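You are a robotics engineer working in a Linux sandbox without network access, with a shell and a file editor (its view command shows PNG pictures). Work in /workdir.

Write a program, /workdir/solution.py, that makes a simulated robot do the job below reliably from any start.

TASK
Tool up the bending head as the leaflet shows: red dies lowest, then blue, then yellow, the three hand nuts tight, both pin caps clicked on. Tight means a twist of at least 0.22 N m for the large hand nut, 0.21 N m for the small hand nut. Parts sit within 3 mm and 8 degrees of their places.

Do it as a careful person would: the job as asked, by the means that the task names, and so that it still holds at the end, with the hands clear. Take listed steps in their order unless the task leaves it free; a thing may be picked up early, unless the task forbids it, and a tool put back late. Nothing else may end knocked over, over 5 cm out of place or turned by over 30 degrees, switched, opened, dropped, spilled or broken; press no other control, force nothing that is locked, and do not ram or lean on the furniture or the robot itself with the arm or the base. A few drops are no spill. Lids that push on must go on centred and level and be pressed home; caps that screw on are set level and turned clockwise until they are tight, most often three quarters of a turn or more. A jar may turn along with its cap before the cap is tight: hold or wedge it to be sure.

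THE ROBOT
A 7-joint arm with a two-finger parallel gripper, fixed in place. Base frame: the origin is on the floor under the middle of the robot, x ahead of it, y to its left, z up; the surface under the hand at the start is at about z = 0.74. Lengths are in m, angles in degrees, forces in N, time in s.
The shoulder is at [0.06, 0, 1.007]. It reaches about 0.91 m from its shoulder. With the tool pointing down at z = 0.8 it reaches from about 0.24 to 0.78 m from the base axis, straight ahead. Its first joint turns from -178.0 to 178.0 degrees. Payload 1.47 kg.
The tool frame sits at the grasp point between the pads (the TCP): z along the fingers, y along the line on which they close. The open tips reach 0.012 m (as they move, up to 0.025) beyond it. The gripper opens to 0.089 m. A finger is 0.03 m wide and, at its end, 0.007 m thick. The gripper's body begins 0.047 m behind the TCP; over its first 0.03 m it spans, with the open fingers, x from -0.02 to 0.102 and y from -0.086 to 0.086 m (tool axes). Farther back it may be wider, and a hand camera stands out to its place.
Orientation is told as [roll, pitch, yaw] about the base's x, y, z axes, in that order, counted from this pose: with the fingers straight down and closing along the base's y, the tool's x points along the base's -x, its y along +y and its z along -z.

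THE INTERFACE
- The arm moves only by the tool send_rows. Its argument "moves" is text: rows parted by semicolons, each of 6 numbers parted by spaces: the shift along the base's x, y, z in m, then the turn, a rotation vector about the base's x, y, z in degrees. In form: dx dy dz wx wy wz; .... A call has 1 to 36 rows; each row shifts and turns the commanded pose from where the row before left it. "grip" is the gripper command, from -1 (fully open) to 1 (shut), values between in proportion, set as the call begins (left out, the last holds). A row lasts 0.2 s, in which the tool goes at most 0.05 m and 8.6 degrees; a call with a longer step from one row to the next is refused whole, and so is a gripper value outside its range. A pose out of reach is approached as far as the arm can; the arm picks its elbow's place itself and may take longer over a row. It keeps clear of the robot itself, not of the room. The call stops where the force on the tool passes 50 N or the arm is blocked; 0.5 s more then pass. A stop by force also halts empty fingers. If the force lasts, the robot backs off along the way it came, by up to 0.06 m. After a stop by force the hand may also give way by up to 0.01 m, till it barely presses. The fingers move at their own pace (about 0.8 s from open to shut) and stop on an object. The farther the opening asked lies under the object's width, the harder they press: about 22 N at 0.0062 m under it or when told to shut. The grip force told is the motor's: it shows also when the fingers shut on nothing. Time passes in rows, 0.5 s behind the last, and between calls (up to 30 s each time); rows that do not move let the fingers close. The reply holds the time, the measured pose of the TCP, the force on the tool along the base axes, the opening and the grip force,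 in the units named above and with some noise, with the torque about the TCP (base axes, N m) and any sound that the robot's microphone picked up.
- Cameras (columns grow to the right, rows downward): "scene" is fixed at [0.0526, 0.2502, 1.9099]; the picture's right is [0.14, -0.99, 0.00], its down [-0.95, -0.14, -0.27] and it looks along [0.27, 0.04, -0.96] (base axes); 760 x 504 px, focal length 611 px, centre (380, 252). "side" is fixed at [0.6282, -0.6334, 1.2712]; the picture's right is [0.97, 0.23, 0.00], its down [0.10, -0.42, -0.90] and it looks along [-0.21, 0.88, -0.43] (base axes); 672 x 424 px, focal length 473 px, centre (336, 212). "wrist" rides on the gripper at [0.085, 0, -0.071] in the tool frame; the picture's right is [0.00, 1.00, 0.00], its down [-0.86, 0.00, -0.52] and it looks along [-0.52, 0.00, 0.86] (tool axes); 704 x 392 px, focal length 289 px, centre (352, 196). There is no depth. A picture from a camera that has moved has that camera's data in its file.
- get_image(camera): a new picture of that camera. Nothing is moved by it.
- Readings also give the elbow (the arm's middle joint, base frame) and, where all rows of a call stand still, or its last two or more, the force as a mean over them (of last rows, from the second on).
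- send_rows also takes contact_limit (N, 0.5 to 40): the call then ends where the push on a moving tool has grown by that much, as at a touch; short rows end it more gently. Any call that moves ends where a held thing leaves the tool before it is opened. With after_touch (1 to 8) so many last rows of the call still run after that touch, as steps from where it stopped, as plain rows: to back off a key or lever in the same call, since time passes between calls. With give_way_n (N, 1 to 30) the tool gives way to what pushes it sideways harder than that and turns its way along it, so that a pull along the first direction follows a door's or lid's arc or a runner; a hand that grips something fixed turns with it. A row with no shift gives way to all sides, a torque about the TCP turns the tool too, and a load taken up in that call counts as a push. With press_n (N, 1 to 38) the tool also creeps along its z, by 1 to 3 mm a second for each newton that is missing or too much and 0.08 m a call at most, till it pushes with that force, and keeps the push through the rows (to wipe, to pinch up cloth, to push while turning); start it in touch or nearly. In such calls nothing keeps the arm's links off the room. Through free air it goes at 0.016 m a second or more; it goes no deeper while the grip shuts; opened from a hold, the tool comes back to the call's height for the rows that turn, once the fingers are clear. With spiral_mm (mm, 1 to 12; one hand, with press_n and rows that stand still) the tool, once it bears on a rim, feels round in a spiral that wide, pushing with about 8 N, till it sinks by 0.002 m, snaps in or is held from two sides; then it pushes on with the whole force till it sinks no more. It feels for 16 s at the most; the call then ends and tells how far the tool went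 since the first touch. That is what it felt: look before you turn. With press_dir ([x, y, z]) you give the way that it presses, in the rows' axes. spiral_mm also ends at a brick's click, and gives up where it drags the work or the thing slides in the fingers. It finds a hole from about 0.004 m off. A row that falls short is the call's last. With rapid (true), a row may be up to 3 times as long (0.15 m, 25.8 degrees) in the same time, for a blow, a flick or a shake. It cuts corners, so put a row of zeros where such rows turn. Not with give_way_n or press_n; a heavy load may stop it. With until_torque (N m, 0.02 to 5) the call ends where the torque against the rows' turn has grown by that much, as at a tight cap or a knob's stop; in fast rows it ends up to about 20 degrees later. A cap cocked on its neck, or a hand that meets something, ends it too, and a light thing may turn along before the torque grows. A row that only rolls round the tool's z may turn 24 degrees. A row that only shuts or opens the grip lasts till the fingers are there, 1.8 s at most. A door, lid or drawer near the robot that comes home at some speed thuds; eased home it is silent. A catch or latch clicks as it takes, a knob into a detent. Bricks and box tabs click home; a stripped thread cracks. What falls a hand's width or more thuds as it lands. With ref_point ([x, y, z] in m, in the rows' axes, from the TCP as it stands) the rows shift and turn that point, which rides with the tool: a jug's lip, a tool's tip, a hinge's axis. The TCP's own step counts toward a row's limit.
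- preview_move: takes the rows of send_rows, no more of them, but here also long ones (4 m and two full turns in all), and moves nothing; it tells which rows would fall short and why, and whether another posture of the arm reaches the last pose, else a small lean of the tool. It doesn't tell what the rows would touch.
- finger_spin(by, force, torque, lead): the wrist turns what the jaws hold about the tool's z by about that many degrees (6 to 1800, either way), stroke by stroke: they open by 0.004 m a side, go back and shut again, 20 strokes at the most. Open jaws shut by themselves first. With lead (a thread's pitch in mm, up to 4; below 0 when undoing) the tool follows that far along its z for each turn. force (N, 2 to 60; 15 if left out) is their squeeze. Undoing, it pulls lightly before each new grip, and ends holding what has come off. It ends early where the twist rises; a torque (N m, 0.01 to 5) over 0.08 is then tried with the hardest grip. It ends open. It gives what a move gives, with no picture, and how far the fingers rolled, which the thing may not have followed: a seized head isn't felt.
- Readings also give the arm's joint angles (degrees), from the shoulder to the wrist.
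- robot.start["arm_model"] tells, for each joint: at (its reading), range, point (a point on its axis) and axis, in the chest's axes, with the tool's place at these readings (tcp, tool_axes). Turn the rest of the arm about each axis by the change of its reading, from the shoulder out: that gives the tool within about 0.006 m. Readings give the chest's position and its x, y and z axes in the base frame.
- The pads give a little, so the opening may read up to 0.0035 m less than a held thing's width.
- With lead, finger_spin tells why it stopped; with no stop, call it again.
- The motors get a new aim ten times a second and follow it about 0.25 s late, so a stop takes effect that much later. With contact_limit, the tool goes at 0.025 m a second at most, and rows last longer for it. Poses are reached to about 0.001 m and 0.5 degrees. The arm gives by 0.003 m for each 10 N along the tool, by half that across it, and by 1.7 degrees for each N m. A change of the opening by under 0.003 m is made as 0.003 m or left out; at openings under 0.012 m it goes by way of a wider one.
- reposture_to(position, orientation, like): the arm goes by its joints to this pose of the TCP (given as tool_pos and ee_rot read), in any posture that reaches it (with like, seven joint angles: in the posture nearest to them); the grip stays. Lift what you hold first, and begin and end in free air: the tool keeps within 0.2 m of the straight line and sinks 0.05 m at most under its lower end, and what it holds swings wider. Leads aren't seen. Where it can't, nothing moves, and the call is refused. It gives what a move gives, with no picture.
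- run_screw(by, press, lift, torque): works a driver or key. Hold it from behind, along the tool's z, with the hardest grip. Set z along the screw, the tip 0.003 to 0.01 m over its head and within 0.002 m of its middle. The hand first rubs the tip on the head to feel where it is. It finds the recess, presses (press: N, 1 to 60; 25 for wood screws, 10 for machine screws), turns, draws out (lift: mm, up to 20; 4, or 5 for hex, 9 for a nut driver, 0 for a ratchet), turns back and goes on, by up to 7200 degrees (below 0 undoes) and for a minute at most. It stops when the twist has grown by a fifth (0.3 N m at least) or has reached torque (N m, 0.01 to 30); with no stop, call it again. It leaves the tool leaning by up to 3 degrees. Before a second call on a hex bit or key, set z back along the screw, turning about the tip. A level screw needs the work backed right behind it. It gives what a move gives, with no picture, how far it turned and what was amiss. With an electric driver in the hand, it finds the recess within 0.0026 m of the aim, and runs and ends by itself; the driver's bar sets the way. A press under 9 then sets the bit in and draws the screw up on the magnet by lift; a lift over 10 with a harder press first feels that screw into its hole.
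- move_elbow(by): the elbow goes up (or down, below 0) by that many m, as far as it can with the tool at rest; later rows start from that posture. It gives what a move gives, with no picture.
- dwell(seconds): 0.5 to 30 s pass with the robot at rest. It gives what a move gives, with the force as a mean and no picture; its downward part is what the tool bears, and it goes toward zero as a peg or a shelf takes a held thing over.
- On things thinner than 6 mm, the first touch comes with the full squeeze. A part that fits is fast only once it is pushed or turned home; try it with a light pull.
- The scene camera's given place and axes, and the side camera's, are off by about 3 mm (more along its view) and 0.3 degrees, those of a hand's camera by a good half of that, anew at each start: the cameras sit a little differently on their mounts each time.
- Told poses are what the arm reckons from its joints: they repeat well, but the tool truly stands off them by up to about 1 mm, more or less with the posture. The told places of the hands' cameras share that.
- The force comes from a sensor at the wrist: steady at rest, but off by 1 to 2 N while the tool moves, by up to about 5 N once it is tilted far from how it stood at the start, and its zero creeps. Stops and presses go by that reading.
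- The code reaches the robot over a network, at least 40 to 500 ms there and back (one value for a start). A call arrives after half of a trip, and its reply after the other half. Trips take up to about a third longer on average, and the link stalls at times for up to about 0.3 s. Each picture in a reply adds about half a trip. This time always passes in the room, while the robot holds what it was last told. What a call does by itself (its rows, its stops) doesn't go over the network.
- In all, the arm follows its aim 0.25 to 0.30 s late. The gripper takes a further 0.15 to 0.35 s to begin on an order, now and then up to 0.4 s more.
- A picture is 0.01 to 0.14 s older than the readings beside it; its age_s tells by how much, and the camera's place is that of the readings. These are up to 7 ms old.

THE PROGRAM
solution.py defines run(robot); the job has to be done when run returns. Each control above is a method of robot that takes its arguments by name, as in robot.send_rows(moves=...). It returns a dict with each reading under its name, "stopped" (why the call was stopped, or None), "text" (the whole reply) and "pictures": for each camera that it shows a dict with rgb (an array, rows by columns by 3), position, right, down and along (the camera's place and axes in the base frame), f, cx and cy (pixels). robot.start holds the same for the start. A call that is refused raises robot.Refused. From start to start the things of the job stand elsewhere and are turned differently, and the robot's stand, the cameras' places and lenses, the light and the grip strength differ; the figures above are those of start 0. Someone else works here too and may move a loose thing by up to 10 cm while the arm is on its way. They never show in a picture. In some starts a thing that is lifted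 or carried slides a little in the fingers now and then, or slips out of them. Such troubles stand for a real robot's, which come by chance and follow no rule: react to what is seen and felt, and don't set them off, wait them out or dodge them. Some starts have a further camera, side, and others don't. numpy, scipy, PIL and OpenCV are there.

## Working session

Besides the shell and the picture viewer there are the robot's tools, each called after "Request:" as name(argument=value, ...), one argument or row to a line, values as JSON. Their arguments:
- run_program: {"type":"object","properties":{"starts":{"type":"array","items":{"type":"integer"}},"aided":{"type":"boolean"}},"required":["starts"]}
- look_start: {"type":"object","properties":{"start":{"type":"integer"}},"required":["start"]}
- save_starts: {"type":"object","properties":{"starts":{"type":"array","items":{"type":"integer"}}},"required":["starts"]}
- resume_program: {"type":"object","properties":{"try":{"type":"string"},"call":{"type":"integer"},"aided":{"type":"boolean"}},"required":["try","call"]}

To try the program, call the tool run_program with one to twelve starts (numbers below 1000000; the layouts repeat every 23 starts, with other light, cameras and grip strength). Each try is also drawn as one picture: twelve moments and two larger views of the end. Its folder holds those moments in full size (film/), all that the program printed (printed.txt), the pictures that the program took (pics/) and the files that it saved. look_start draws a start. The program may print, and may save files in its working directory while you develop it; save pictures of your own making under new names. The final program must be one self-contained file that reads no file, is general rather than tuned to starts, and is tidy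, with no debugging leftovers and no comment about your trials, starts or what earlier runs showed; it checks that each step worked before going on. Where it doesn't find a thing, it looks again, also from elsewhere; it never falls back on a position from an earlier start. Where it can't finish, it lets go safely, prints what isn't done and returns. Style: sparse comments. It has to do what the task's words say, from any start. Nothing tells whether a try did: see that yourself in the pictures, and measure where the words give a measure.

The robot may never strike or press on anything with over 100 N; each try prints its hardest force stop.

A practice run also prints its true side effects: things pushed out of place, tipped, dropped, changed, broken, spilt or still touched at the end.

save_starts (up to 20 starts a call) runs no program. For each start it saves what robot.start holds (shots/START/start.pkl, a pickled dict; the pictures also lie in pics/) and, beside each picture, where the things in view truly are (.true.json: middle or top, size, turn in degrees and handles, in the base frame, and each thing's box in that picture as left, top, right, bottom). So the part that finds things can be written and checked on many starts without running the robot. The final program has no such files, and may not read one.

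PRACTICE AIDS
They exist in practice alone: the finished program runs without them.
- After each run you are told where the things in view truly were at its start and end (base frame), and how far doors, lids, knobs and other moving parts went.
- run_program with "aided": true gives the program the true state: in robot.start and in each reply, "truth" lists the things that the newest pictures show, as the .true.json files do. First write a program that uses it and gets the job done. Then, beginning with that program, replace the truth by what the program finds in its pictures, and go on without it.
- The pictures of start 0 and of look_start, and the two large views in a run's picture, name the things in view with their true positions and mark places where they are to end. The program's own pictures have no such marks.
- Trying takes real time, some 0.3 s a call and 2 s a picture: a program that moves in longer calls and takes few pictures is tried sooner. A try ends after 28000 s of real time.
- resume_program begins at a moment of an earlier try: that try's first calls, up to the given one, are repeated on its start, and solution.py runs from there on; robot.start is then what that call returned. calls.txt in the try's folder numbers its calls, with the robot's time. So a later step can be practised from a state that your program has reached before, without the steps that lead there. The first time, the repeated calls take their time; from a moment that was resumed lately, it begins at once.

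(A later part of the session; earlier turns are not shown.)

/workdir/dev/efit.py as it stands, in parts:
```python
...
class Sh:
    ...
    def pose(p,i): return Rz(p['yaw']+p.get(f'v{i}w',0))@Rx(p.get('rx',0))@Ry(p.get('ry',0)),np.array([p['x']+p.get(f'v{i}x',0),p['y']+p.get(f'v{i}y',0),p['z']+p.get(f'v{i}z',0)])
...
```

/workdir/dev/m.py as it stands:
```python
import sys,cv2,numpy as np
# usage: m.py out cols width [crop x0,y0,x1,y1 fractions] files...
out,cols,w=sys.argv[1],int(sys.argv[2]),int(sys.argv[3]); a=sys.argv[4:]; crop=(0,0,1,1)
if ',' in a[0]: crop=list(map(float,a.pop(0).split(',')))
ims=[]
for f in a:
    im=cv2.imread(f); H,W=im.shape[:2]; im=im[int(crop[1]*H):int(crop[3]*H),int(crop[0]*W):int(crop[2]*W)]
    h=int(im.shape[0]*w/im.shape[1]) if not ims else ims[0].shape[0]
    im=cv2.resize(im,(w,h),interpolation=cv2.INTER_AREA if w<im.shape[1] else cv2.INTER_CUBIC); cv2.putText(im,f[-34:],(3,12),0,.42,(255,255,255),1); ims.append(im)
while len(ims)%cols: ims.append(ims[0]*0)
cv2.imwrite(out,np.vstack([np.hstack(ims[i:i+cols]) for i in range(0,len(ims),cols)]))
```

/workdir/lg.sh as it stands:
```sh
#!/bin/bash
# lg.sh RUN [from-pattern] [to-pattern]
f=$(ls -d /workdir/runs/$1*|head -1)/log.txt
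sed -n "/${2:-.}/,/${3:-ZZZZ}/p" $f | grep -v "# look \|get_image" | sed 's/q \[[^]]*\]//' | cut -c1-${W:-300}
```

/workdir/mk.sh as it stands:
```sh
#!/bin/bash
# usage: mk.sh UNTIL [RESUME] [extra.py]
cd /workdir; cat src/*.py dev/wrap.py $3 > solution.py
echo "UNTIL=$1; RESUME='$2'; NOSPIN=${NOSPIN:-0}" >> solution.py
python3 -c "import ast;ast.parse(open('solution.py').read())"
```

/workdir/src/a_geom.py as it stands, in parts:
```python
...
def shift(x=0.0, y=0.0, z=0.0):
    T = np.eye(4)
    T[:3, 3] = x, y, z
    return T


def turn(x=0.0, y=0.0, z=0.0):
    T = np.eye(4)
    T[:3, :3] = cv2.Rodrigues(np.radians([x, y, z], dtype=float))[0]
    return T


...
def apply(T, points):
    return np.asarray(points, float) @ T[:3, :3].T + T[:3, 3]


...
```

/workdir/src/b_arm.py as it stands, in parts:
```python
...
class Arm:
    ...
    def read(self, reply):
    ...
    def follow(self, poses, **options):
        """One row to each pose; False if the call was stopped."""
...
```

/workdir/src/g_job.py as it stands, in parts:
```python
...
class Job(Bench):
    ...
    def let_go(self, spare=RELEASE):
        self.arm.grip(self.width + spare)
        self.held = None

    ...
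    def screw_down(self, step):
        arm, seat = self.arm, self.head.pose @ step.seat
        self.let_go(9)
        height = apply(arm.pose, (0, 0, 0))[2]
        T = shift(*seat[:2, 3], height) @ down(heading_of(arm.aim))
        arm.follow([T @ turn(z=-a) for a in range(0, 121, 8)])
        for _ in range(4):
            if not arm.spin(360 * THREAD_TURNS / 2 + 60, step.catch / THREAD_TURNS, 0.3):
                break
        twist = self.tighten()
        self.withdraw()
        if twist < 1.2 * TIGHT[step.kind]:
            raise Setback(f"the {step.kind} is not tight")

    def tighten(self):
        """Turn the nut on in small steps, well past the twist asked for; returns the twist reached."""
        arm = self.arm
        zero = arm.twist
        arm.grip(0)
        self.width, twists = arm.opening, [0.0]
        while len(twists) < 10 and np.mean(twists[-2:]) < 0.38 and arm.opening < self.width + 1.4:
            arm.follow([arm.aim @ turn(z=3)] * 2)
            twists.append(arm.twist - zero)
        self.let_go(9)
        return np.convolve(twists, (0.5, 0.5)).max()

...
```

```bash
cd /workdir; W=200 ./lg.sh 014 "STATE 15" | grep -v "# grip\| pick \| travel "
```

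```text
   # STATE 15 call 296
300 584.1 line 2  [-113.5 -135.8   78.4] F [-0.2, -0.6, -0.1] M [0.08, -0.02, -0.01] w 38.0 0.0  
301 586.3 line 8 {'contact_limit': 6.0} [-113.3 -136.1   39. ] F [0.3, -0.5, 0.0] M [0.07, 0.05, -0.01] w 38.0 0.0  
303 588.6 line 2  [-113.3 -136.3   54.6] F [-0.2, -0.2, -0.2] M [0.03, -0.03, -0.01] w 26.0 22.0  
   # hold small hand nut change(tool) [ 0.35 -0.84  0.1 ] [ 0.   -0.   -0.29] 0.78
306 593.4 line 1  [ 64.3  -8.6 171.5] F [0.0, -0.5, -0.4] M [0.08, 0.01, -0.02] w 26.0 21.9  
307 595.3 lower 8 {'contact_limit': 5.0} [ 64.   -7.5 163.6] F [0.1, -0.3, 0.2] M [0.12, -0.03, 0.0] w 26.0 21.9  ['stopped in row 7 touch']
   # lower small hand nut end [ 64.42  -8.09 157.35] short 0 True calls 1
308 599.1 start_thread 16  [ 63.9  -5.7 163.4] F [5.9, 2.2, -1.4] M [0.04, 0.1, 0.01] w 26.0 21.9  
309 600.4 line 4 {'contact_limit': 4.0} [ 63.9  -5.6 163.4] F [3.1, 1.0, -0.7] M [0.11, -0.04, -0.01] w 26.0 21.7  ['stopped in row 3 touch']
310 601.7 let_go 1 {'grip': 0.21} [ 62.8  -7.4 163.6] F [-0.2, -0.4, 0.4] M [0.06, -0.02, -0.01] w 35.2 0.1  
311 605.5 screw_down 16  [ 64.4  -6.6 163.6] F [0.1, -0.6, 0.1] M [0.09, 0.02, -0.02] w 34.8 0.0  
312 668.5 finger_spin 1 {'by': 1140.0, 'force': 15.0, 'torque': 0.3, 'lead': 1.33} [ 64.3  -6.4 162.2] F [0.0, 0.1, 0.1] M [-0.01, 0.01, -0.01] w 39.3 0.2  ['fingers rolled: 1030.0', 'strokes: 7']
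313 730.3 finger_spin 1 {'by': 1140.0, 'force': 15.0, 'torque': 0.3, 'lead': 1.33} [ 64.7  -7.3 159.9] F [-0.4, -0.2, 0.3] M [0.03, -0.06, -0.02] w 39.3 0.0  ['fingers rolled: 900.0', 'strokes: 6']
314 754.3 finger_spin 1 {'by': 1140.0, 'force': 15.0, 'torque': 0.3, 'lead': 1.33} [ 64.9  -6.2 159.7] F [-0.4, -0.2, 0.6] M [0.03, -0.05, -0.01] w 39.3 0.1  ['fingers rolled: 133.0', 'strokes: 3', 's
315 755.8 tighten 1 {'grip': 1.0} [ 64.9  -6.2 159.8] F [0.6, 0.6, 0.5] M [0.05, -0.01, -0.1] w 26.0 21.8  
316 756.8 tighten 2  [ 64.7  -6.2 159.8] F [-1.6, -1.7, 1.8] M [0.07, -0.06, 0.36] w 26.0 22.6  
317 757.9 tighten 2  [ 64.7  -6.2 159.7] F [-1.6, -1.8, 1.7] M [0.11, -0.17, 0.42] w 26.0 21.9  
318 759.1 let_go 1 {'grip': 0.21} [ 64.7  -6.2 159.7] F [-0.3, -0.5, 0.6] M [0.08, -0.04, -0.01] w 35.2 0.1  
   # twist 0.4
319 760.3 line 3  [ 64.4  -6.8 194.8] F [-0.2, -0.5, 0.4] M [0.07, -0.02, -0.02] w 35.2 0.1  
   # seat small hand nut [-0.28  0.31  0.51  0.    0.   19.14] 0.80
   # STATE 16 call 321
325 769.1 line 2  [220.8 112.2  68.9] F [-0.5, -0.7, 0.0] M [0.1, -0.08, -0.01] w 40.0 0.1  
326 771.4 line 8 {'contact_limit': 6.0} [220.2 112.   29.5] F [0.0, -0.3, 0.6] M [0.04, 0.01, -0.01] w 40.0 0.1  
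328 773.7 line 2  [220.2 111.8  45.4] F [-0.2, -0.4, -3.5] M [0.05, -0.05, -0.01] w 28.0 22.8  
   # hold tie bar change(tool) [ 0.49 -0.21 -0.26] [0.   0.   0.11] 1.00
331 778.9 line 1  [ 44.1  32.3 178.4] F [-0.2, -0.7, -3.0] M [0.1, -0.06, -0.01] w 28.0 21.9  
332 782.0 lower 12 {'contact_limit': 5.0} [ 43.8  32.  148.3] F [-0.6, -0.5, -2.0] M [0.05, -0.1, -0.01] w 28.0 21.2  ['stopped in row 12 touch']
   # lower tie bar end [ 44.2   32.05 147.6 ] short 0 True calls 1
333 783.6 let_go 1 {'grip': 0.23} [ 43.2  33.3 149.2] F [0.1, 1.7, 0.7] M [0.11, -0.01, -0.03] w 33.3 0.1  
334 785.0 line 4  [ 44.   31.7 194.4] F [-0.3, 0.0, 0.1] M [0.0, -0.04, -0.01] w 33.5 0.1  
   # seat tie bar [-0.17  0.02 -0.06  0.    0.   -0.24] 0.98
   # STATE 17 call 336
340 793.1 line 2  [-116.3 -216.7   77.5] F [0.0, -0.6, 0.0] M [0.09, 0.0, -0.01] w 48.8 0.0  
341 795.3 line 8 {'contact_limit': 6.0} [-116.1 -216.4   39.4] F [-0.1, -0.5, 0.4] M [0.06, 0.0, 0.0] w 48.8 0.0  
343 797.8 line 2  [-116.1 -216.9   54.3] F [-0.1, -0.4, -0.3] M [0.05, 0.0, -0.01] w 37.2 22.3  
   # off [-0.78  1.08  0.8  -0.12  0.07 -0.13]
   # hold large hand nut change(tool) [-0.08 -0.97 -0.86] [-0.    0.    0.35] 0.66
346 803.0 line 1  [  0.3  -1.  187.4] F [-0.5, -0.8, -0.1] M [0.12, -0.07, -0.01] w 37.2 22.1  
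347 804.6 lower 9 {'contact_limit': 5.0} [  0.1  -0.2 182.5] F [-0.3, -0.3, 0.8] M [0.06, -0.04, 0.0] w 37.2 21.6  ['stopped in row 5 touch']
   # lower large hand nut end [  0.64  -0.71 172.6 ] short 0 True calls 1
348 808.4 start_thread 16  [  0.2   0.9 181.9] F [4.2, 1.6, -1.4] M [0.09, -0.19, 0.02] w 37.2 22.5  
349 809.9 line 4 {'contact_limit': 4.0} [  0.1   0.8 181.9] F [2.5, 1.2, -0.4] M [0.07, -0.07, 0.01] w 37.2 21.8  ['stopped in row 4 touch']
350 811.1 let_go 1 {'grip': -0.04} [ -1.1  -0.6 181.9] F [-0.6, -0.6, 0.5] M [0.09, -0.08, -0.01] w 46.5 0.1  
351 814.9 screw_down 16  [ -0.3   0.1 182.2] F [-0.3, -0.3, 0.2] M [0.06, -0.04, 0.0] w 46.5 0.1  
352 881.1 finger_spin 1 {'by': 1140.0, 'force': 15.0, 'torque': 0.3, 'lead': 1.58} [  0.3   0.7 178.9] F [-0.3, -0.6, 1.0] M [0.09, -0.05, -0.01] w 55.3 0.0  ['fingers rolled: 1020.0', 'strokes: 7']
353 943.9 finger_spin 1 {'by': 1140.0, 'force': 15.0, 'torque': 0.3, 'lead': 1.58} [  0.6   0.2 176.2] F [-0.2, -0.9, 0.3] M [0.14, -0.02, 0.0] w 55.3 0.0  ['fingers rolled: 900.0', 'strokes: 6']
354 968.8 finger_spin 1 {'by': 1140.0, 'force': 15.0, 'torque': 0.3, 'lead': 1.58} [ -0.1  -0.4 176. ] F [-0.2, -0.7, 0.1] M [0.11, -0.03, -0.01] w 55.3 0.2  ['fingers rolled: 133.0', 'strokes: 3', 's
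355 970.7 tighten 1 {'grip': 1.0} [ -0.1  -0.4 176.1] F [-0.3, -0.5, 0.3] M [0.23, -0.22, -0.01] w 37.2 21.8  
356 971.8 tighten 2  [ -0.3  -0.4 176.1] F [0.0, -1.1, 0.4] M [0.1, -0.03, 0.43] w 37.2 21.8  
357 972.8 tighten 2  [ -0.3  -0.4 176.1] F [-0.2, -2.7, 1.5] M [-0.07, 0.13, 0.37] w 37.2 22.0  
358 974.1 let_go 1 {'grip': -0.04} [ -0.3  -0.4 176.1] F [-0.2, -0.8, 0.2] M [0.13, -0.03, -0.01] w 46.5 0.0  
   # twist 0.41000000000000003
359 975.1 line 2  [ -0.6  -0.7 193.7] F [-0.3, -0.5, -0.1] M [0.08, -0.04, -0.01] w 46.5 0.1  
   # seat large hand nut [-0.15  0.05  1.1   0.    0.   33.68] 0.74
   # STATE 18 call 361
369 1000.8 line 2  [  41.7 -151.3   78. ] F [-0.2, -0.7, -0.2] M [0.1, -0.02, -0.01] w 52.5 0.0  
370 1003.1 line 8 {'contact_limit': 6.0} [  42.9 -150.6   39. ] F [-0.3, -0.3, 0.3] M [0.06, -0.04, 0.0] w 52.5 0.0  
372 1006.0 line 2  [  42.6 -151.    54.8] F [-0.1, -0.5, -0.3] M [0.08, 0.0, -0.02] w 40.0 21.2  
374 1010.0 line 2  [  39.7 -180.    52.9] F [0.2, -0.6, -0.5] M [0.09, 0.03, -0.01] w 40.0 22.0  
375 1012.2 line 6 {'contact_limit': 4.0} [  39.4 -180.1   39.2] F [-0.2, -0.9, 0.6] M [0.12, -0.01, -0.01] w 40.0 21.9  ['stopped in row 6 touch']
376 1013.4 let_go 1 {'grip': -0.13} [  39.4 -180.1   39.1] F [0.0, -0.7, 0.1] M [0.11, 0.01, 0.0] w 50.0 0.1  
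377 1014.9 line 4  [  39.5 -180.5   84.3] F [-0.3, -0.6, 0.2] M [0.09, -0.04, -0.01] w 49.5 0.0  
381 1020.1 line 2  [  37.6 -180.5   76.5] F [0.2, -1.0, 0.1] M [0.15, 0.04, -0.01] w 49.5 0.0  
382 1022.4 line 8 {'contact_limit': 6.0} [  37.6 -180.1   39. ] F [0.0, -0.7, 0.2] M [0.11, 0.0, -0.01] w 49.5 0.1  
384 1025.2 line 2  [  37.8 -180.3   53.9] F [-0.4, -0.6, -0.6] M [0.1, -0.05, -0.01] w 37.2 21.7  
   # hold large hand nut change(tool) [ 0.39 -0.67 -0.69] [0.   0.   0.34] 0.68
387 1029.9 line 1  [ 75.1  53.8 186.4] F [-0.2, -0.6, -0.2] M [0.09, -0.03, -0.01] w 37.2 21.5  
388 1031.8 lower 9 {'contact_limit': 5.0} [ 74.8  53.8 182.5] F [0.5, -0.3, 0.7] M [0.09, -0.02, -0.01] w 37.2 21.6  ['stopped in row 7 touch']
   # lower large hand nut end [ 74.99  53.62 172.07] short 0 True calls 1
389 1035.7 start_thread 16  [ 74.3  57.  181.9] F [6.4, 3.4, -2.1] M [0.05, 0.06, 0.03] w 37.2 21.3  
390 1036.8 line 4 {'contact_limit': 4.0} [ 74.3  57.  181.9] F [2.2, 0.8, -0.3] M [0.12, -0.03, -0.01] w 37.2 21.8  ['stopped in row 2 touch']
391 1038.0 let_go 1 {'grip': -0.04} [ 73.2  55.7 182.2] F [-0.5, -0.7, 0.4] M [0.1, -0.06, -0.01] w 46.5 0.1  
392 1041.8 screw_down 16  [ 74.3  54.8 182.5] F [0.0, -0.9, 0.1] M [0.15, 0.01, -0.01] w 46.5 0.2  
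393 1107.2 finger_spin 1 {'by': 1140.0, 'force': 15.0, 'torque': 0.3, 'lead': 1.58} [ 75.2  55.8 179.6] F [0.0, -0.5, 0.4] M [0.08, 0.01, -0.01] w 55.3 0.1  ['fingers rolled: 1030.0', 'strokes: 7']
394 1172.3 finger_spin 1 {'by': 1140.0, 'force': 15.0, 'torque': 0.3, 'lead': 1.58} [ 75.1  54.8 175.6] F [-0.5, -0.6, 0.1] M [0.09, -0.06, -0.01] w 55.3 0.0  ['fingers rolled: 910.0', 'strokes: 6']
395 1197.8 finger_spin 1 {'by': 1140.0, 'force': 15.0, 'torque': 0.3, 'lead': 1.58} [ 75.1  55.3 175.5] F [-0.4, -0.5, 0.1] M [0.07, -0.05, -0.01] w 55.3 0.0  ['fingers rolled: 109.0', 'strokes: 3', '
396 1199.2 tighten 1 {'grip': 1.0} [ 75.   55.4 175.5] F [-1.3, -1.2, 1.0] M [0.05, -0.05, -0.08] w 37.2 22.1  
397 1200.3 tighten 2  [ 75.   55.3 175.5] F [0.5, 0.1, -0.4] M [0.11, -0.07, 0.59] w 37.2 22.5  
398 1201.3 tighten 2  [ 74.9  55.3 175.5] F [1.4, 0.7, 0.0] M [-0.07, -0.03, 0.66] w 37.2 21.9  
399 1202.6 let_go 1 {'grip': -0.04} [ 74.9  55.3 175.4] F [-0.4, -0.4, 0.1] M [0.06, -0.04, -0.02] w 46.5 0.0  
   # twist 0.635
400 1203.6 line 2  [ 75.3  55.  193.6] F [-0.6, -0.4, 0.1] M [0.06, -0.07, -0.02] w 46.5 0.0  
   # seat large hand nut [-0.36  0.19  1.58  0.    0.   34.31] 0.71
   # STATE 19 call 402
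```

```bash
cd /workdir; python3 - <<'E'
p='src/g_job.py'; s=open(p).read()
s=s.replace('''        while len(twists) < 10 and np.mean(twists[-2:]) < 0.38 and arm.opening < self.width + 1.4:
            arm.follow([arm.aim @ turn(z=3)] * 2)
            twists.append(arm.twist - zero)
        self.let_go(9)
        return np.convolve(twists, (0.5, 0.5)).max()''','''        while len(twists) < 14 and min(twists[-2:]) < 0.34 and arm.opening < self.width + 1.4:
            arm.follow([arm.aim @ turn(z=1 if twists[-1] > 0.4 else 2)] * 2)
            twists.append(arm.twist - zero)
        self.let_go(9)
        return max(map(min, twists, twists[1:]))''')
s=s.replace("height = apply(arm.pose, (0, 0, 0))[2]\n        T = shift(*seat[:2, 3], height)","T = shift(*seat[:2, 3], arm.pose[2, 3])")
open(p,'w').write(s)
E
NOSPIN=1 ./mk.sh 19
```

```text
(no output)
```

Request:
run_program(
  starts=[1,2,3,4],
)

```text
start 1: the program ran to its end; ended at 799 s after 396 calls; force stops 0; side effects: none; picture: runs/015_start1/film.png
truly, at the start (base frame, m): large bend die middle [0.299, 0.633, 0.755], turned -130.0 degrees; medium bend die middle [0.209, 0.393, 0.753], turned -15.0 degrees; small bend die middle [0.437, 0.624, 0.751], turned -69.0 degrees; large clamp die middle [0.03, 0.686, 0.755], turned 167.0 degrees; medium clamp die middle [0.123, 0.699, 0.753], turned -144.0 degrees; small clamp die middle [0.205, 0.803, 0.751], turned 47.0 degrees; large wiper die middle [0.523, 0.219, 0.755], turned 176.0 degrees; medium wiper die middle [0.318, 0.301, 0.753], turned -140.0 degrees; small wiper die middle [0.522, 0.05, 0.751], turned -61.0 degrees; large pressure die middle [0.571, 0.14, 0.755], turned -139.0 degrees; medium pressure die middle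 [0.601, 0.372, 0.753], turned 69.0 degrees; small pressure die middle [0.656, 0.029, 0.751], turned 132.0 degrees; drive pin middle [0.211, 0.677, 0.799], turned 54.0 degrees; tie bar middle [0.726, 0.172, 0.748], turned 175.0 degrees; small hand nut middle [0.387, 0.21, 0.754], turned -156.0 degrees; large hand nut middle [0.225, 0.519, 0.754], turned -33.0 degrees
truly, at the end (base frame, m): large bend die middle [0.43, 0.43, 0.795], turned -45.0 degrees; medium bend die middle [0.43, 0.43, 0.823], turned -45.0 degrees; small bend die middle [0.43, 0.43, 0.847], turned -45.0 degrees; large clamp die middle [0.399, 0.483, 0.795], turned -45.0 degrees; medium clamp die middle [0.4, 0.482, 0.823], turned -45.0 degrees; small clamp die middle [0.399, 0.483, 0.847], turned -45.0 degrees; large wiper die middle [0.451, 0.38, 0.795], turned -43.0 degrees; medium wiper die middle [0.451, 0.381, 0.823], turned -45.0 degrees; small wiper die middle [0.451, 0.381, 0.847], turned -45.0 degrees; large pressure die middle [0.403, 0.347, 0.795], turned -45.0 degrees; medium pressure die middle [0.403, 0.346, 0.823], turned -45.0 degrees; small pressure die middle [0.403, 0.347, 0.847], turned -45.0 degrees; drive pin middle [0.446, 0.45, 0.826], turned 39.0 degrees; tie bar middle [0.471, 0.417, 0.866], turned 171.0 degrees; small hand nut middle [0.465, 0.374, 0.877], turned 76.0 degrees; large hand nut middle [0.424, 0.424, 0.896], turned -105.0 degrees
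Trying again: the move was stopped: stopped in row 4: the held thing left the tool; the commanded pose is now the measured one.
Trying again: the yellow bend die slipped out of the hand.
Trying again: the move was stopped: stopped in row 1: the held thing left the tool; the commanded pose is now the measured one.
fitted 19
calls 396 real 711 s

start 2: the program ran to its end; ended at 687 s after 352 calls; force stops 0; side effects: none; picture: runs/015_start2/film.png
truly, at the start (base frame, m): large bend die middle [0.414, 0.304, 0.755], turned 80.0 degrees; medium bend die middle [0.061, 0.713, 0.753], turned 160.0 degrees; small bend die middle [0.374, 0.676, 0.751], turned 85.0 degrees; large clamp die middle [0.143, 0.437, 0.755], turned 6.0 degrees; medium clamp die middle [0.28, 0.618, 0.753], turned 52.0 degrees; small clamp die middle [0.088, 0.545, 0.751], turned 116.0 degrees; large wiper die middle [0.566, 0.144, 0.755], turned -8.0 degrees; medium wiper die middle [0.688, -0.03, 0.753], turned 53.0 degrees; small wiper die middle [0.679, 0.061, 0.751], turned -122.0 degrees; large pressure die middle [0.842, 0.248, 0.755], turned 44.0 degrees; medium pressure die middle [0.683, 0.435, 0.753], turned 133.0 degrees; small pressure die middle [0.624, 0.218, 0.751], turned -58.0 degrees; drive pin middle [0.218, 0.663, 0.799], turned 38.0 degrees; tie bar middle [0.718, 0.313, 0.748], turned -52.0 degrees; small hand nut middle [0.365, 0.53, 0.754], turned -1.0 degrees; large hand nut middle [0.169, 0.563, 0.754], turned 135.0 degrees
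truly, at the end (base frame, m): large bend die middle [0.501, 0.43, 0.795], turned -45.0 degrees; medium bend die middle [0.501, 0.43, 0.823], turned -45.0 degrees; small bend die middle [0.501, 0.43, 0.847], turned -45.0 degrees; large clamp die middle [0.47, 0.482, 0.795], turned -45.0 degrees; medium clamp die middle [0.469, 0.483, 0.823], turned -45.0 degrees; small clamp die middle [0.47, 0.482, 0.847], turned -45.0 degrees; large wiper die middle [0.521, 0.381, 0.795], turned -45.0 degrees; medium wiper die middle [0.522, 0.38, 0.823], turned -45.0 degrees; small wiper die middle [0.521, 0.381, 0.847], turned -45.0 degrees; large pressure die middle [0.474, 0.347, 0.795], turned -45.0 degrees; medium pressure die middle [0.474, 0.346, 0.823], turned -45.0 degrees; small pressure die middle [0.474, 0.346, 0.847], turned -45.0 degrees; drive pin middle [0.517, 0.45, 0.826], turned 23.0 degrees; tie bar middle [0.718, 0.313, 0.748], turned -52.0 degrees; small hand nut middle [0.365, 0.53, 0.754], turned -1.0 degrees; large hand nut middle [0.169, 0.563, 0.754], turned 135.0 degrees
Trying again: the hand touched something on its way to the red bend die.
Trying again: the hand touched something on its way to the pin cap.
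Trying again: the hand touched something on its way to the pin cap.
Trying again: the hand touched something on its way to the pin cap.
Trying again: the hand touched something on its way to the pin cap.
Trying again: the hand touched something on its way to the pin cap.
Trying again: the hand touched something on its way to the pin cap.
Traceback (most recent call last):
  File "solution.py", line 1465, in run
    j.dump(len(j.fitted)); j.do(j.steps[len(j.fitted)])
                           ~~~~^^^^^^^^^^^^^^^^^^^^^^^^
  File "solution.py", line 1389, in do
    raise Failure(f"the {step.kind} could not be fitted")
<run_path>.Failure: the pin cap could not be fitted

calls 352 real 636 s

start 3: the program ran to its end; ended at 770 s after 374 calls; force stops 0; side effects: none; picture: runs/015_start3/film.png
truly, at the start (base frame, m): large bend die middle [0.554, 0.219, 0.755], turned -91.0 degrees; medium bend die middle [0.417, 0.496, 0.753], turned -60.0 degrees; small bend die middle [0.534, 0.305, 0.751], turned 72.0 degrees; large clamp die middle [0.71, 0.197, 0.755], turned 162.0 degrees; medium clamp die middle [0.71, 0.313, 0.753], turned -89.0 degrees; small clamp die middle [0.358, 0.293, 0.751], turned -12.0 degrees; large wiper die middle [0.6, -0.188, 0.755], turned 89.0 degrees; medium wiper die middle [0.397, -0.16, 0.753], turned 85.0 degrees; small wiper die middle [0.679, -0.063, 0.751], turned -141.0 degrees; large pressure die middle [0.4, -0.247, 0.755], turned -2.0 degrees; medium pressure die middle [0.789, -0.183, 0.753], turned 158.0 degrees; small pressure die middle [0.41, -0.344, 0.751], turned -87.0 degrees; drive pin middle [0.508, 0.411, 0.799], turned 6.0 degrees; tie bar middle [0.549, -0.307, 0.748], turned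 -173.0 degrees; small hand nut middle [0.465, -0.123, 0.754], turned 151.0 degrees; large hand nut middle [0.429, 0.209, 0.754], turned -50.0 degrees
truly, at the end (base frame, m): large bend die middle [0.558, 0.05, 0.795], turned -90.0 degrees; medium bend die middle [0.558, 0.05, 0.823], turned -90.0 degrees; small bend die middle [0.558, 0.05, 0.847], turned -90.0 degrees; large clamp die middle [0.573, 0.109, 0.795], turned -90.0 degrees; medium clamp die middle [0.574, 0.109, 0.823], turned -90.0 degrees; small clamp die middle [0.574, 0.108, 0.847], turned -90.0 degrees; large wiper die middle [0.538, 0.001, 0.795], turned -90.0 degrees; medium wiper die middle [0.538, 0.0, 0.823], turned -90.0 degrees; small wiper die middle [0.538, 0.0, 0.847], turned -90.0 degrees; large pressure die middle [0.48, 0.01, 0.795], turned -90.0 degrees; medium pressure die middle [0.48, 0.01, 0.823], turned -90.0 degrees; small pressure die middle [0.48, 0.009, 0.847], turned -90.0 degrees; drive pin middle [0.583, 0.053, 0.826], turned -24.0 degrees; tie bar middle [0.578, 0.012, 0.866], turned 126.0 degrees; small hand nut middle [0.543, -0.014, 0.877], turned 31.0 degrees; large hand nut middle [0.605, -0.025, 0.896], turned 150.0 degrees
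fitted 19
calls 374 real 697 s

start 4: the program ran to its end; ended at 235 s after 114 calls; force stops 0; side effects: none; picture: runs/015_start4/film.png
truly, at the start (base frame, m): large bend die middle [0.725, -0.079, 0.755], turned -119.0 degrees; medium bend die middle [0.523, 0.095, 0.753], turned 12.0 degrees; small bend die middle [0.672, 0.075, 0.751], turned -60.0 degrees; large clamp die middle [0.47, 0.219, 0.755], turned -42.0 degrees; medium clamp die middle [0.76, 0.077, 0.753], turned 71.0 degrees; small clamp die middle [0.476, -0.036, 0.751], turned -95.0 degrees; large wiper die middle [0.688, -0.378, 0.755], turned 48.0 degrees; medium wiper die middle [0.549, -0.405, 0.753], turned -38.0 degrees; small wiper die middle [0.453, -0.441, 0.751], turned 100.0 degrees; large pressure die middle [0.457, -0.594, 0.755], turned 93.0 degrees; medium pressure die middle [0.615, -0.555, 0.753], turned 152.0 degrees; small pressure die middle [0.529, -0.571, 0.751], turned -98.0 degrees; drive pin middle [0.646, 0.185, 0.799], turned 28.0 degrees; tie bar middle [0.766, -0.506, 0.748], turned 145.0 degrees; small hand nut middle [0.445, -0.217, 0.754], turned 146.0 degrees; large hand nut middle [0.456, -0.152, 0.754], turned -80.0 degrees
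truly, at the end (base frame, m): large bend die middle [0.423, -0.3, 0.755], turned -88.0 degrees; medium bend die middle [0.523, 0.095, 0.753], turned 12.0 degrees; small bend die middle [0.672, 0.075, 0.751], turned -60.0 degrees; large clamp die middle [0.47, 0.219, 0.755], turned -42.0 degrees; medium clamp die middle [0.76, 0.077, 0.753], turned 71.0 degrees; small clamp die middle [0.476, -0.036, 0.751], turned -95.0 degrees; large wiper die middle [0.688, -0.378, 0.755], turned 48.0 degrees; medium wiper die middle [0.549, -0.405, 0.753], turned -38.0 degrees; small wiper die middle [0.453, -0.441, 0.751], turned 100.0 degrees; large pressure die middle [0.457, -0.594, 0.755], turned 93.0 degrees; medium pressure die middle [0.615, -0.555, 0.753], turned 152.0 degrees; small pressure die middle [0.529, -0.571, 0.751], turned -98.0 degrees; drive pin middle [0.646, 0.185, 0.799], turned 28.0 degrees; tie bar middle [0.766, -0.506, 0.748], turned 145.0 degrees; small hand nut middle [0.445, -0.217, 0.754], turned 146.0 degrees; large hand nut middle [0.456, -0.152, 0.754], turned -80.0 degrees
Trying again: the move was stopped: stopped in row 5: the held thing left the tool; the commanded pose is now the measured one.
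Trying again: the move was stopped: stopped in row 1: the held thing left the tool; the commanded pose is now the measured one.
Trying again: the red bend die has shifted in the hand.
Trying again: the red bend die has shifted in the hand.
Trying again: the red bend die has shifted in the hand.
Trying again: the red bend die has shifted in the hand.
Traceback (most recent call last):
  File "solution.py", line 1465, in run
    j.dump(len(j.fitted)); j.do(j.steps[len(j.fitted)])
                           ~~~~^^^^^^^^^^^^^^^^^^^^^^^^
  File "solution.py", line 1389, in do
    raise Failure(f"the {step.kind} could not be fitted")
<run_path>.Failure: the red bend die could not be fitted

calls 114 real 233 s
```

```bash
cd /workdir; for s in 1 4; do echo == $s; W=190 ./lg.sh 015_start$s | grep -B4 -A3 "RECOVER" | grep -v STATE | head -64; done; ls runs/015_start4/*.jpg | xargs -n1 basename | tr '\n' ' '
```

```text
== 1
37 84.0 line 8 {'contact_limit': 6.0} [-240.6   58.5   36.9] F [0.0, -0.1, -0.1] M [0.0, -0.01, 0.01] w 67.9 0.0  
38 86.1 pick 1 {'grip': 1.0} [-240.6   58.3   37. ] F [-0.3, -0.9, 0.6] M [0.11, -0.03, -0.04] w 55.8 28.0  
39 87.5 line 2  [-241.2   58.5   51.3] F [-0.2, 0.0, -5.0] M [0.0, 0.0, 0.0] w 55.8 27.7  
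40 89.4 travel 21  [-210.3   57.5  105.6] F [-0.5, 0.2, 0.1] M [-0.01, -0.06, 0.0] w 14.4 2.2  ['stopped in row 4: the held thing left the tool; the commanded pose is now the measured one']
   # RECOVER the move was stopped: stopped in row 4: the held thing left the tool; the commanded pose is now the measured one
42 95.0 travel 22  [-346.3   46.5  235.3] F [-0.2, -0.3, 0.1] M [0.04, -0.02, 0.0] w 0.0 16.7  
   # grip red bend die [-260.   39.   15.] (array([  72.,  672.,  777., -132.,    0.,    0.]), 0.0, True, 68) 0.0s
--
91 194.5 line 2  [-200.9   57.    68. ] F [-0.3, -0.4, -0.2] M [0.06, -0.06, 0.0] w 69.0 0.1  
92 196.8 line 8 {'contact_limit': 6.0} [-201.1   56.6   28.1] F [-0.3, -0.1, 0.2] M [0.02, -0.04, 0.01] w 68.6 0.0  
93 198.9 pick 1 {'grip': 1.0} [-201.2   56.5   28.4] F [-0.3, -0.5, 0.8] M [-0.14, 0.05, 0.02] w 55.8 27.4  
94 201.2 line 2  [-200.2   56.7   46.5] F [-0.8, -0.3, 0.9] M [0.0, -0.01, 0.0] w 0.0 22.7  ['stopped in row 2: the held thing left the tool; the commanded pose is now the measured one']
   # RECOVER the yellow bend die slipped out of the hand
96 202.5 travel 19  [-200.4   57.3   54.9] F [-0.2, 0.2, 0.3] M [-0.02, -0.04, 0.0] w 0.0 22.3  ['stopped in row 1: the held thing left the tool; the commanded pose is now the measured one']
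   # RECOVER the move was stopped: stopped in row 1: the held thing left the tool; the commanded pose is now the measured one
98 207.5 travel 19  [-346.6   47.3  235.6] F [-0.3, -0.2, 0.0] M [0.04, -0.04, -0.01] w 0.0 23.0  
   # grip yellow bend die [-213.   66.   11.] (array([ 67., 671., 769., -48.,  -0.,   0.]), 0.0, True, 68) 0.0s
== 4
37 88.8 line 8 {'contact_limit': 6.0} [-123.1  121.5   36.4] F [0.1, 0.0, 0.2] M [0.01, 0.01, 0.0] w 67.9 0.1  
38 90.8 pick 1 {'grip': 1.0} [-122.8  121.4   36.8] F [-1.5, 0.0, 0.9] M [0.11, 0.0, 0.01] w 55.7 22.2  
39 92.2 line 2  [-122.5  121.7   51.1] F [0.0, 0.1, -5.3] M [-0.01, 0.04, 0.0] w 55.7 21.8  
40 94.5 travel 13  [-94.7 100.1 175.9] F [0.4, 0.0, 0.1] M [0.0, 0.05, 0.01] w 0.0 14.7  ['stopped in row 5: the held thing left the tool; the commanded pose is now the measured one']
   # RECOVER the move was stopped: stopped in row 5: the held thing left the tool; the commanded pose is now the measured one
42 98.5 travel 13  [-363.1   38.9  235.4] F [-0.1, -0.1, 0.3] M [0.0, -0.02, -0.01] w 0.0 17.7  
   # grip red bend die [-100.  140.   15.] (array([ -8., 684., 777., -63.,  -0.,   0.]), 0.0, True, 68) 0.1s
--
48 112.2 line 8 {'contact_limit': 6.0} [-104.4  137.6   36.7] F [-0.2, 0.0, 0.0] M [0.0, -0.03, 0.0] w 67.9 0.1  
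49 114.4 pick 1 {'grip': 1.0} [-104.6  136.5   37.1] F [-1.3, 0.1, 0.2] M [0.02, -0.09, 0.01] w 55.7 21.8  
50 115.6 line 2  [-105.1  137.2   53. ] F [0.0, 0.2, 0.3] M [-0.03, 0.05, 0.0] w 51.3 2.9  
51 116.7 travel 17  [-104.7  137.5   61.5] F [-0.2, 0.1, 0.1] M [-0.01, -0.02, 0.0] w 0.0 12.0  ['stopped in row 1: the held thing left the tool; the commanded pose is now the measured one']
   # RECOVER the move was stopped: stopped in row 1: the held thing left the tool; the commanded pose is now the measured one
53 122.5 travel 22  [-362.4   39.2  236.1] F [0.2, 0.0, 0.2] M [-0.02, 0.02, -0.01] w 0.0 16.4  
   # grip red bend die [-101.  139.   15.] (array([ -8., 683., 777., -64.,  -0.,   0.]), 0.0, True, 68) 0.1s
--
60 139.1 pick 1 {'grip': 1.0} [-105.4  137.8   36.8] F [0.1, -0.1, 0.0] M [0.02, 0.15, 0.0] w 55.7 21.4  
61 140.5 line 2  [-105.6  137.9   51.9] F [0.4, -0.3, -4.9] M [0.05, 0.07, 0.0] w 55.7 21.5  
62 145.2 travel 18  [ -0.1   4.7 196.8] F [0.1, 0.2, -5.2] M [-0.04, 0.03, 0.0] w 55.7 21.2  
   # hold red bend die change(tool) [-2.6  -0.12 -1.12] [-1.13 -5.3   3.49] 0.31
   # RECOVER the red bend die has shifted in the hand
65 149.7 travel 12  [ 100.9 -185.3   96. ] F [-0.1, -0.2, -5.3] M [0.0, 0.01, 0.0] w 55.7 22.0  
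66 151.0 line 2  [ 100.5 -184.8   50.1] F [0.2, -0.2, -5.0] M [-0.02, 0.05, 0.0] w 55.7 22.4  
--
75 166.9 pick 1 {'grip': 1.0} [ 100.8 -183.8   36.6] F [0.5, -0.6, 0.2] M [0.08, 0.04, -0.03] w 55.7 22.3  
76 168.1 line 2  [ 100.9 -183.5   51.3] F [0.1, -0.3, -5.3] M [0.02, 0.06, 0.0] w 55.7 21.9  
77 171.7 travel 13  [ -0.2   3.5 196. ] F [0.0, -0.4, -5.2] M [0.03, 0.02, 0.0] w 55.7 22.4  
   # hold red bend die change(tool) [-2.39  0.14 -0.9 ] [-1.22 -4.97  3.61] 0.32
   # RECOVER the red bend die has shifted in the hand
80 176.1 travel 12  [ 100.1 -185.3   95.1] F [-0.1, -0.4, -5.2] M [0.03, 0.02, 0.0] w 55.7 21.9  
   # off [-0.07 -0.25  0.98 -0.33 -0.12 -0.07]
--
90 192.9 pick 1 {'grip': 1.0} [  99.5 -183.7   36.4] F [0.4, -0.7, 0.0] M [0.09, 0.02, -0.03] w 55.7 21.7  
91 194.2 line 2  [  99.6 -184.1   50.7] F [-0.1, -0.3, -5.5] M [0.01, 0.0, -0.01] w 55.7 21.7  
92 197.8 travel 13  [ -0.8   3.6 196.1] F [0.1, -0.4, -5.3] M [0.03, 0.04, 0.0] w 55.7 21.9  
   # hold red bend die change(tool) [-1.18 -0.52 -1.88] [-0.02 -4.87 -0.2 ] 0.26
   # RECOVER the red bend die has shifted in the hand
95 202.2 travel 12  [  99.9 -186.3   94.6] F [-0.1, -0.2, -5.2] M [0.01, 0.02, 0.0] w 55.7 21.7  
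96 203.5 line 2  [ 101.  -185.8   48.5] F [0.1, -0.6, -5.0] M [0.06, 0.03, 0.01] w 55.7 21.3  
--
105 219.3 pick 1 {'grip': 1.0} [ 100.3 -185.6   36.5] F [-0.1, -0.3, 0.2] M [-0.04, 0.01, 0.02] w 55.7 22.3  
106 220.6 line 2  [  99.9 -185.3   51. ] F [-0.1, -0.3, -5.5] M [0.04, 0.01, 0.0] w 55.7 21.9  
107 224.2 travel 13  [  0.2   3.7 195.6] F [0.1, -0.5, -5.2] M [0.05, 0.04, 0.0] w 55.7 22.0  
   # hold red bend die change(tool) [-2.33  0.3  -1.68] [-1.82 -5.62  3.76] 0.31
   # RECOVER the red bend die has shifted in the hand
110 228.7 travel 12  [ 101.  -186.6   94.7] F [-0.2, -0.6, -5.3] M [0.04, 0.0, 0.0] w 55.7 21.9  
   # off [ 0.92  0.62  0.54 -0.06  0.13  0.06]
0020_calib.jpg 0022_look.jpg 0024_look.jpg 0026_look.jpg 0028_look.jpg 0030_look.jpg 0032_look.jpg 0035_look.jpg 0040_rec.jpg 0043_look.jpg 0046_look.jpg 0051_rec.jpg 0054_look.jpg 0057_look.jpg 0063_hold_red_bend_die.jpg 0063_rec.jpg 0072_look.jpg 0078_hold_red_bend_die.jpg 0078_rec.jpg 0087_look.jpg 0093_hold_red_bend_die.jpg 0093_rec.jpg 0102_look.jpg 0108_hold_red_bend_die.jpg 0108_rec.jpg 
```

```bash
cd /workdir/runs/015_start4; python3 ../../dev/m.py ../../tmp/a.png 3 440 .15,0,.85,1 0063_hold*.jpg 0063_rec.jpg 0078_rec.jpg 0093_rec.jpg 0040_rec.jpg 0051_rec.jpg ../015_start1/0040_rec.jpg ../015_start1/0094_rec.jpg ../009_start0/0041_hold*
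```

```text
(no output)
```

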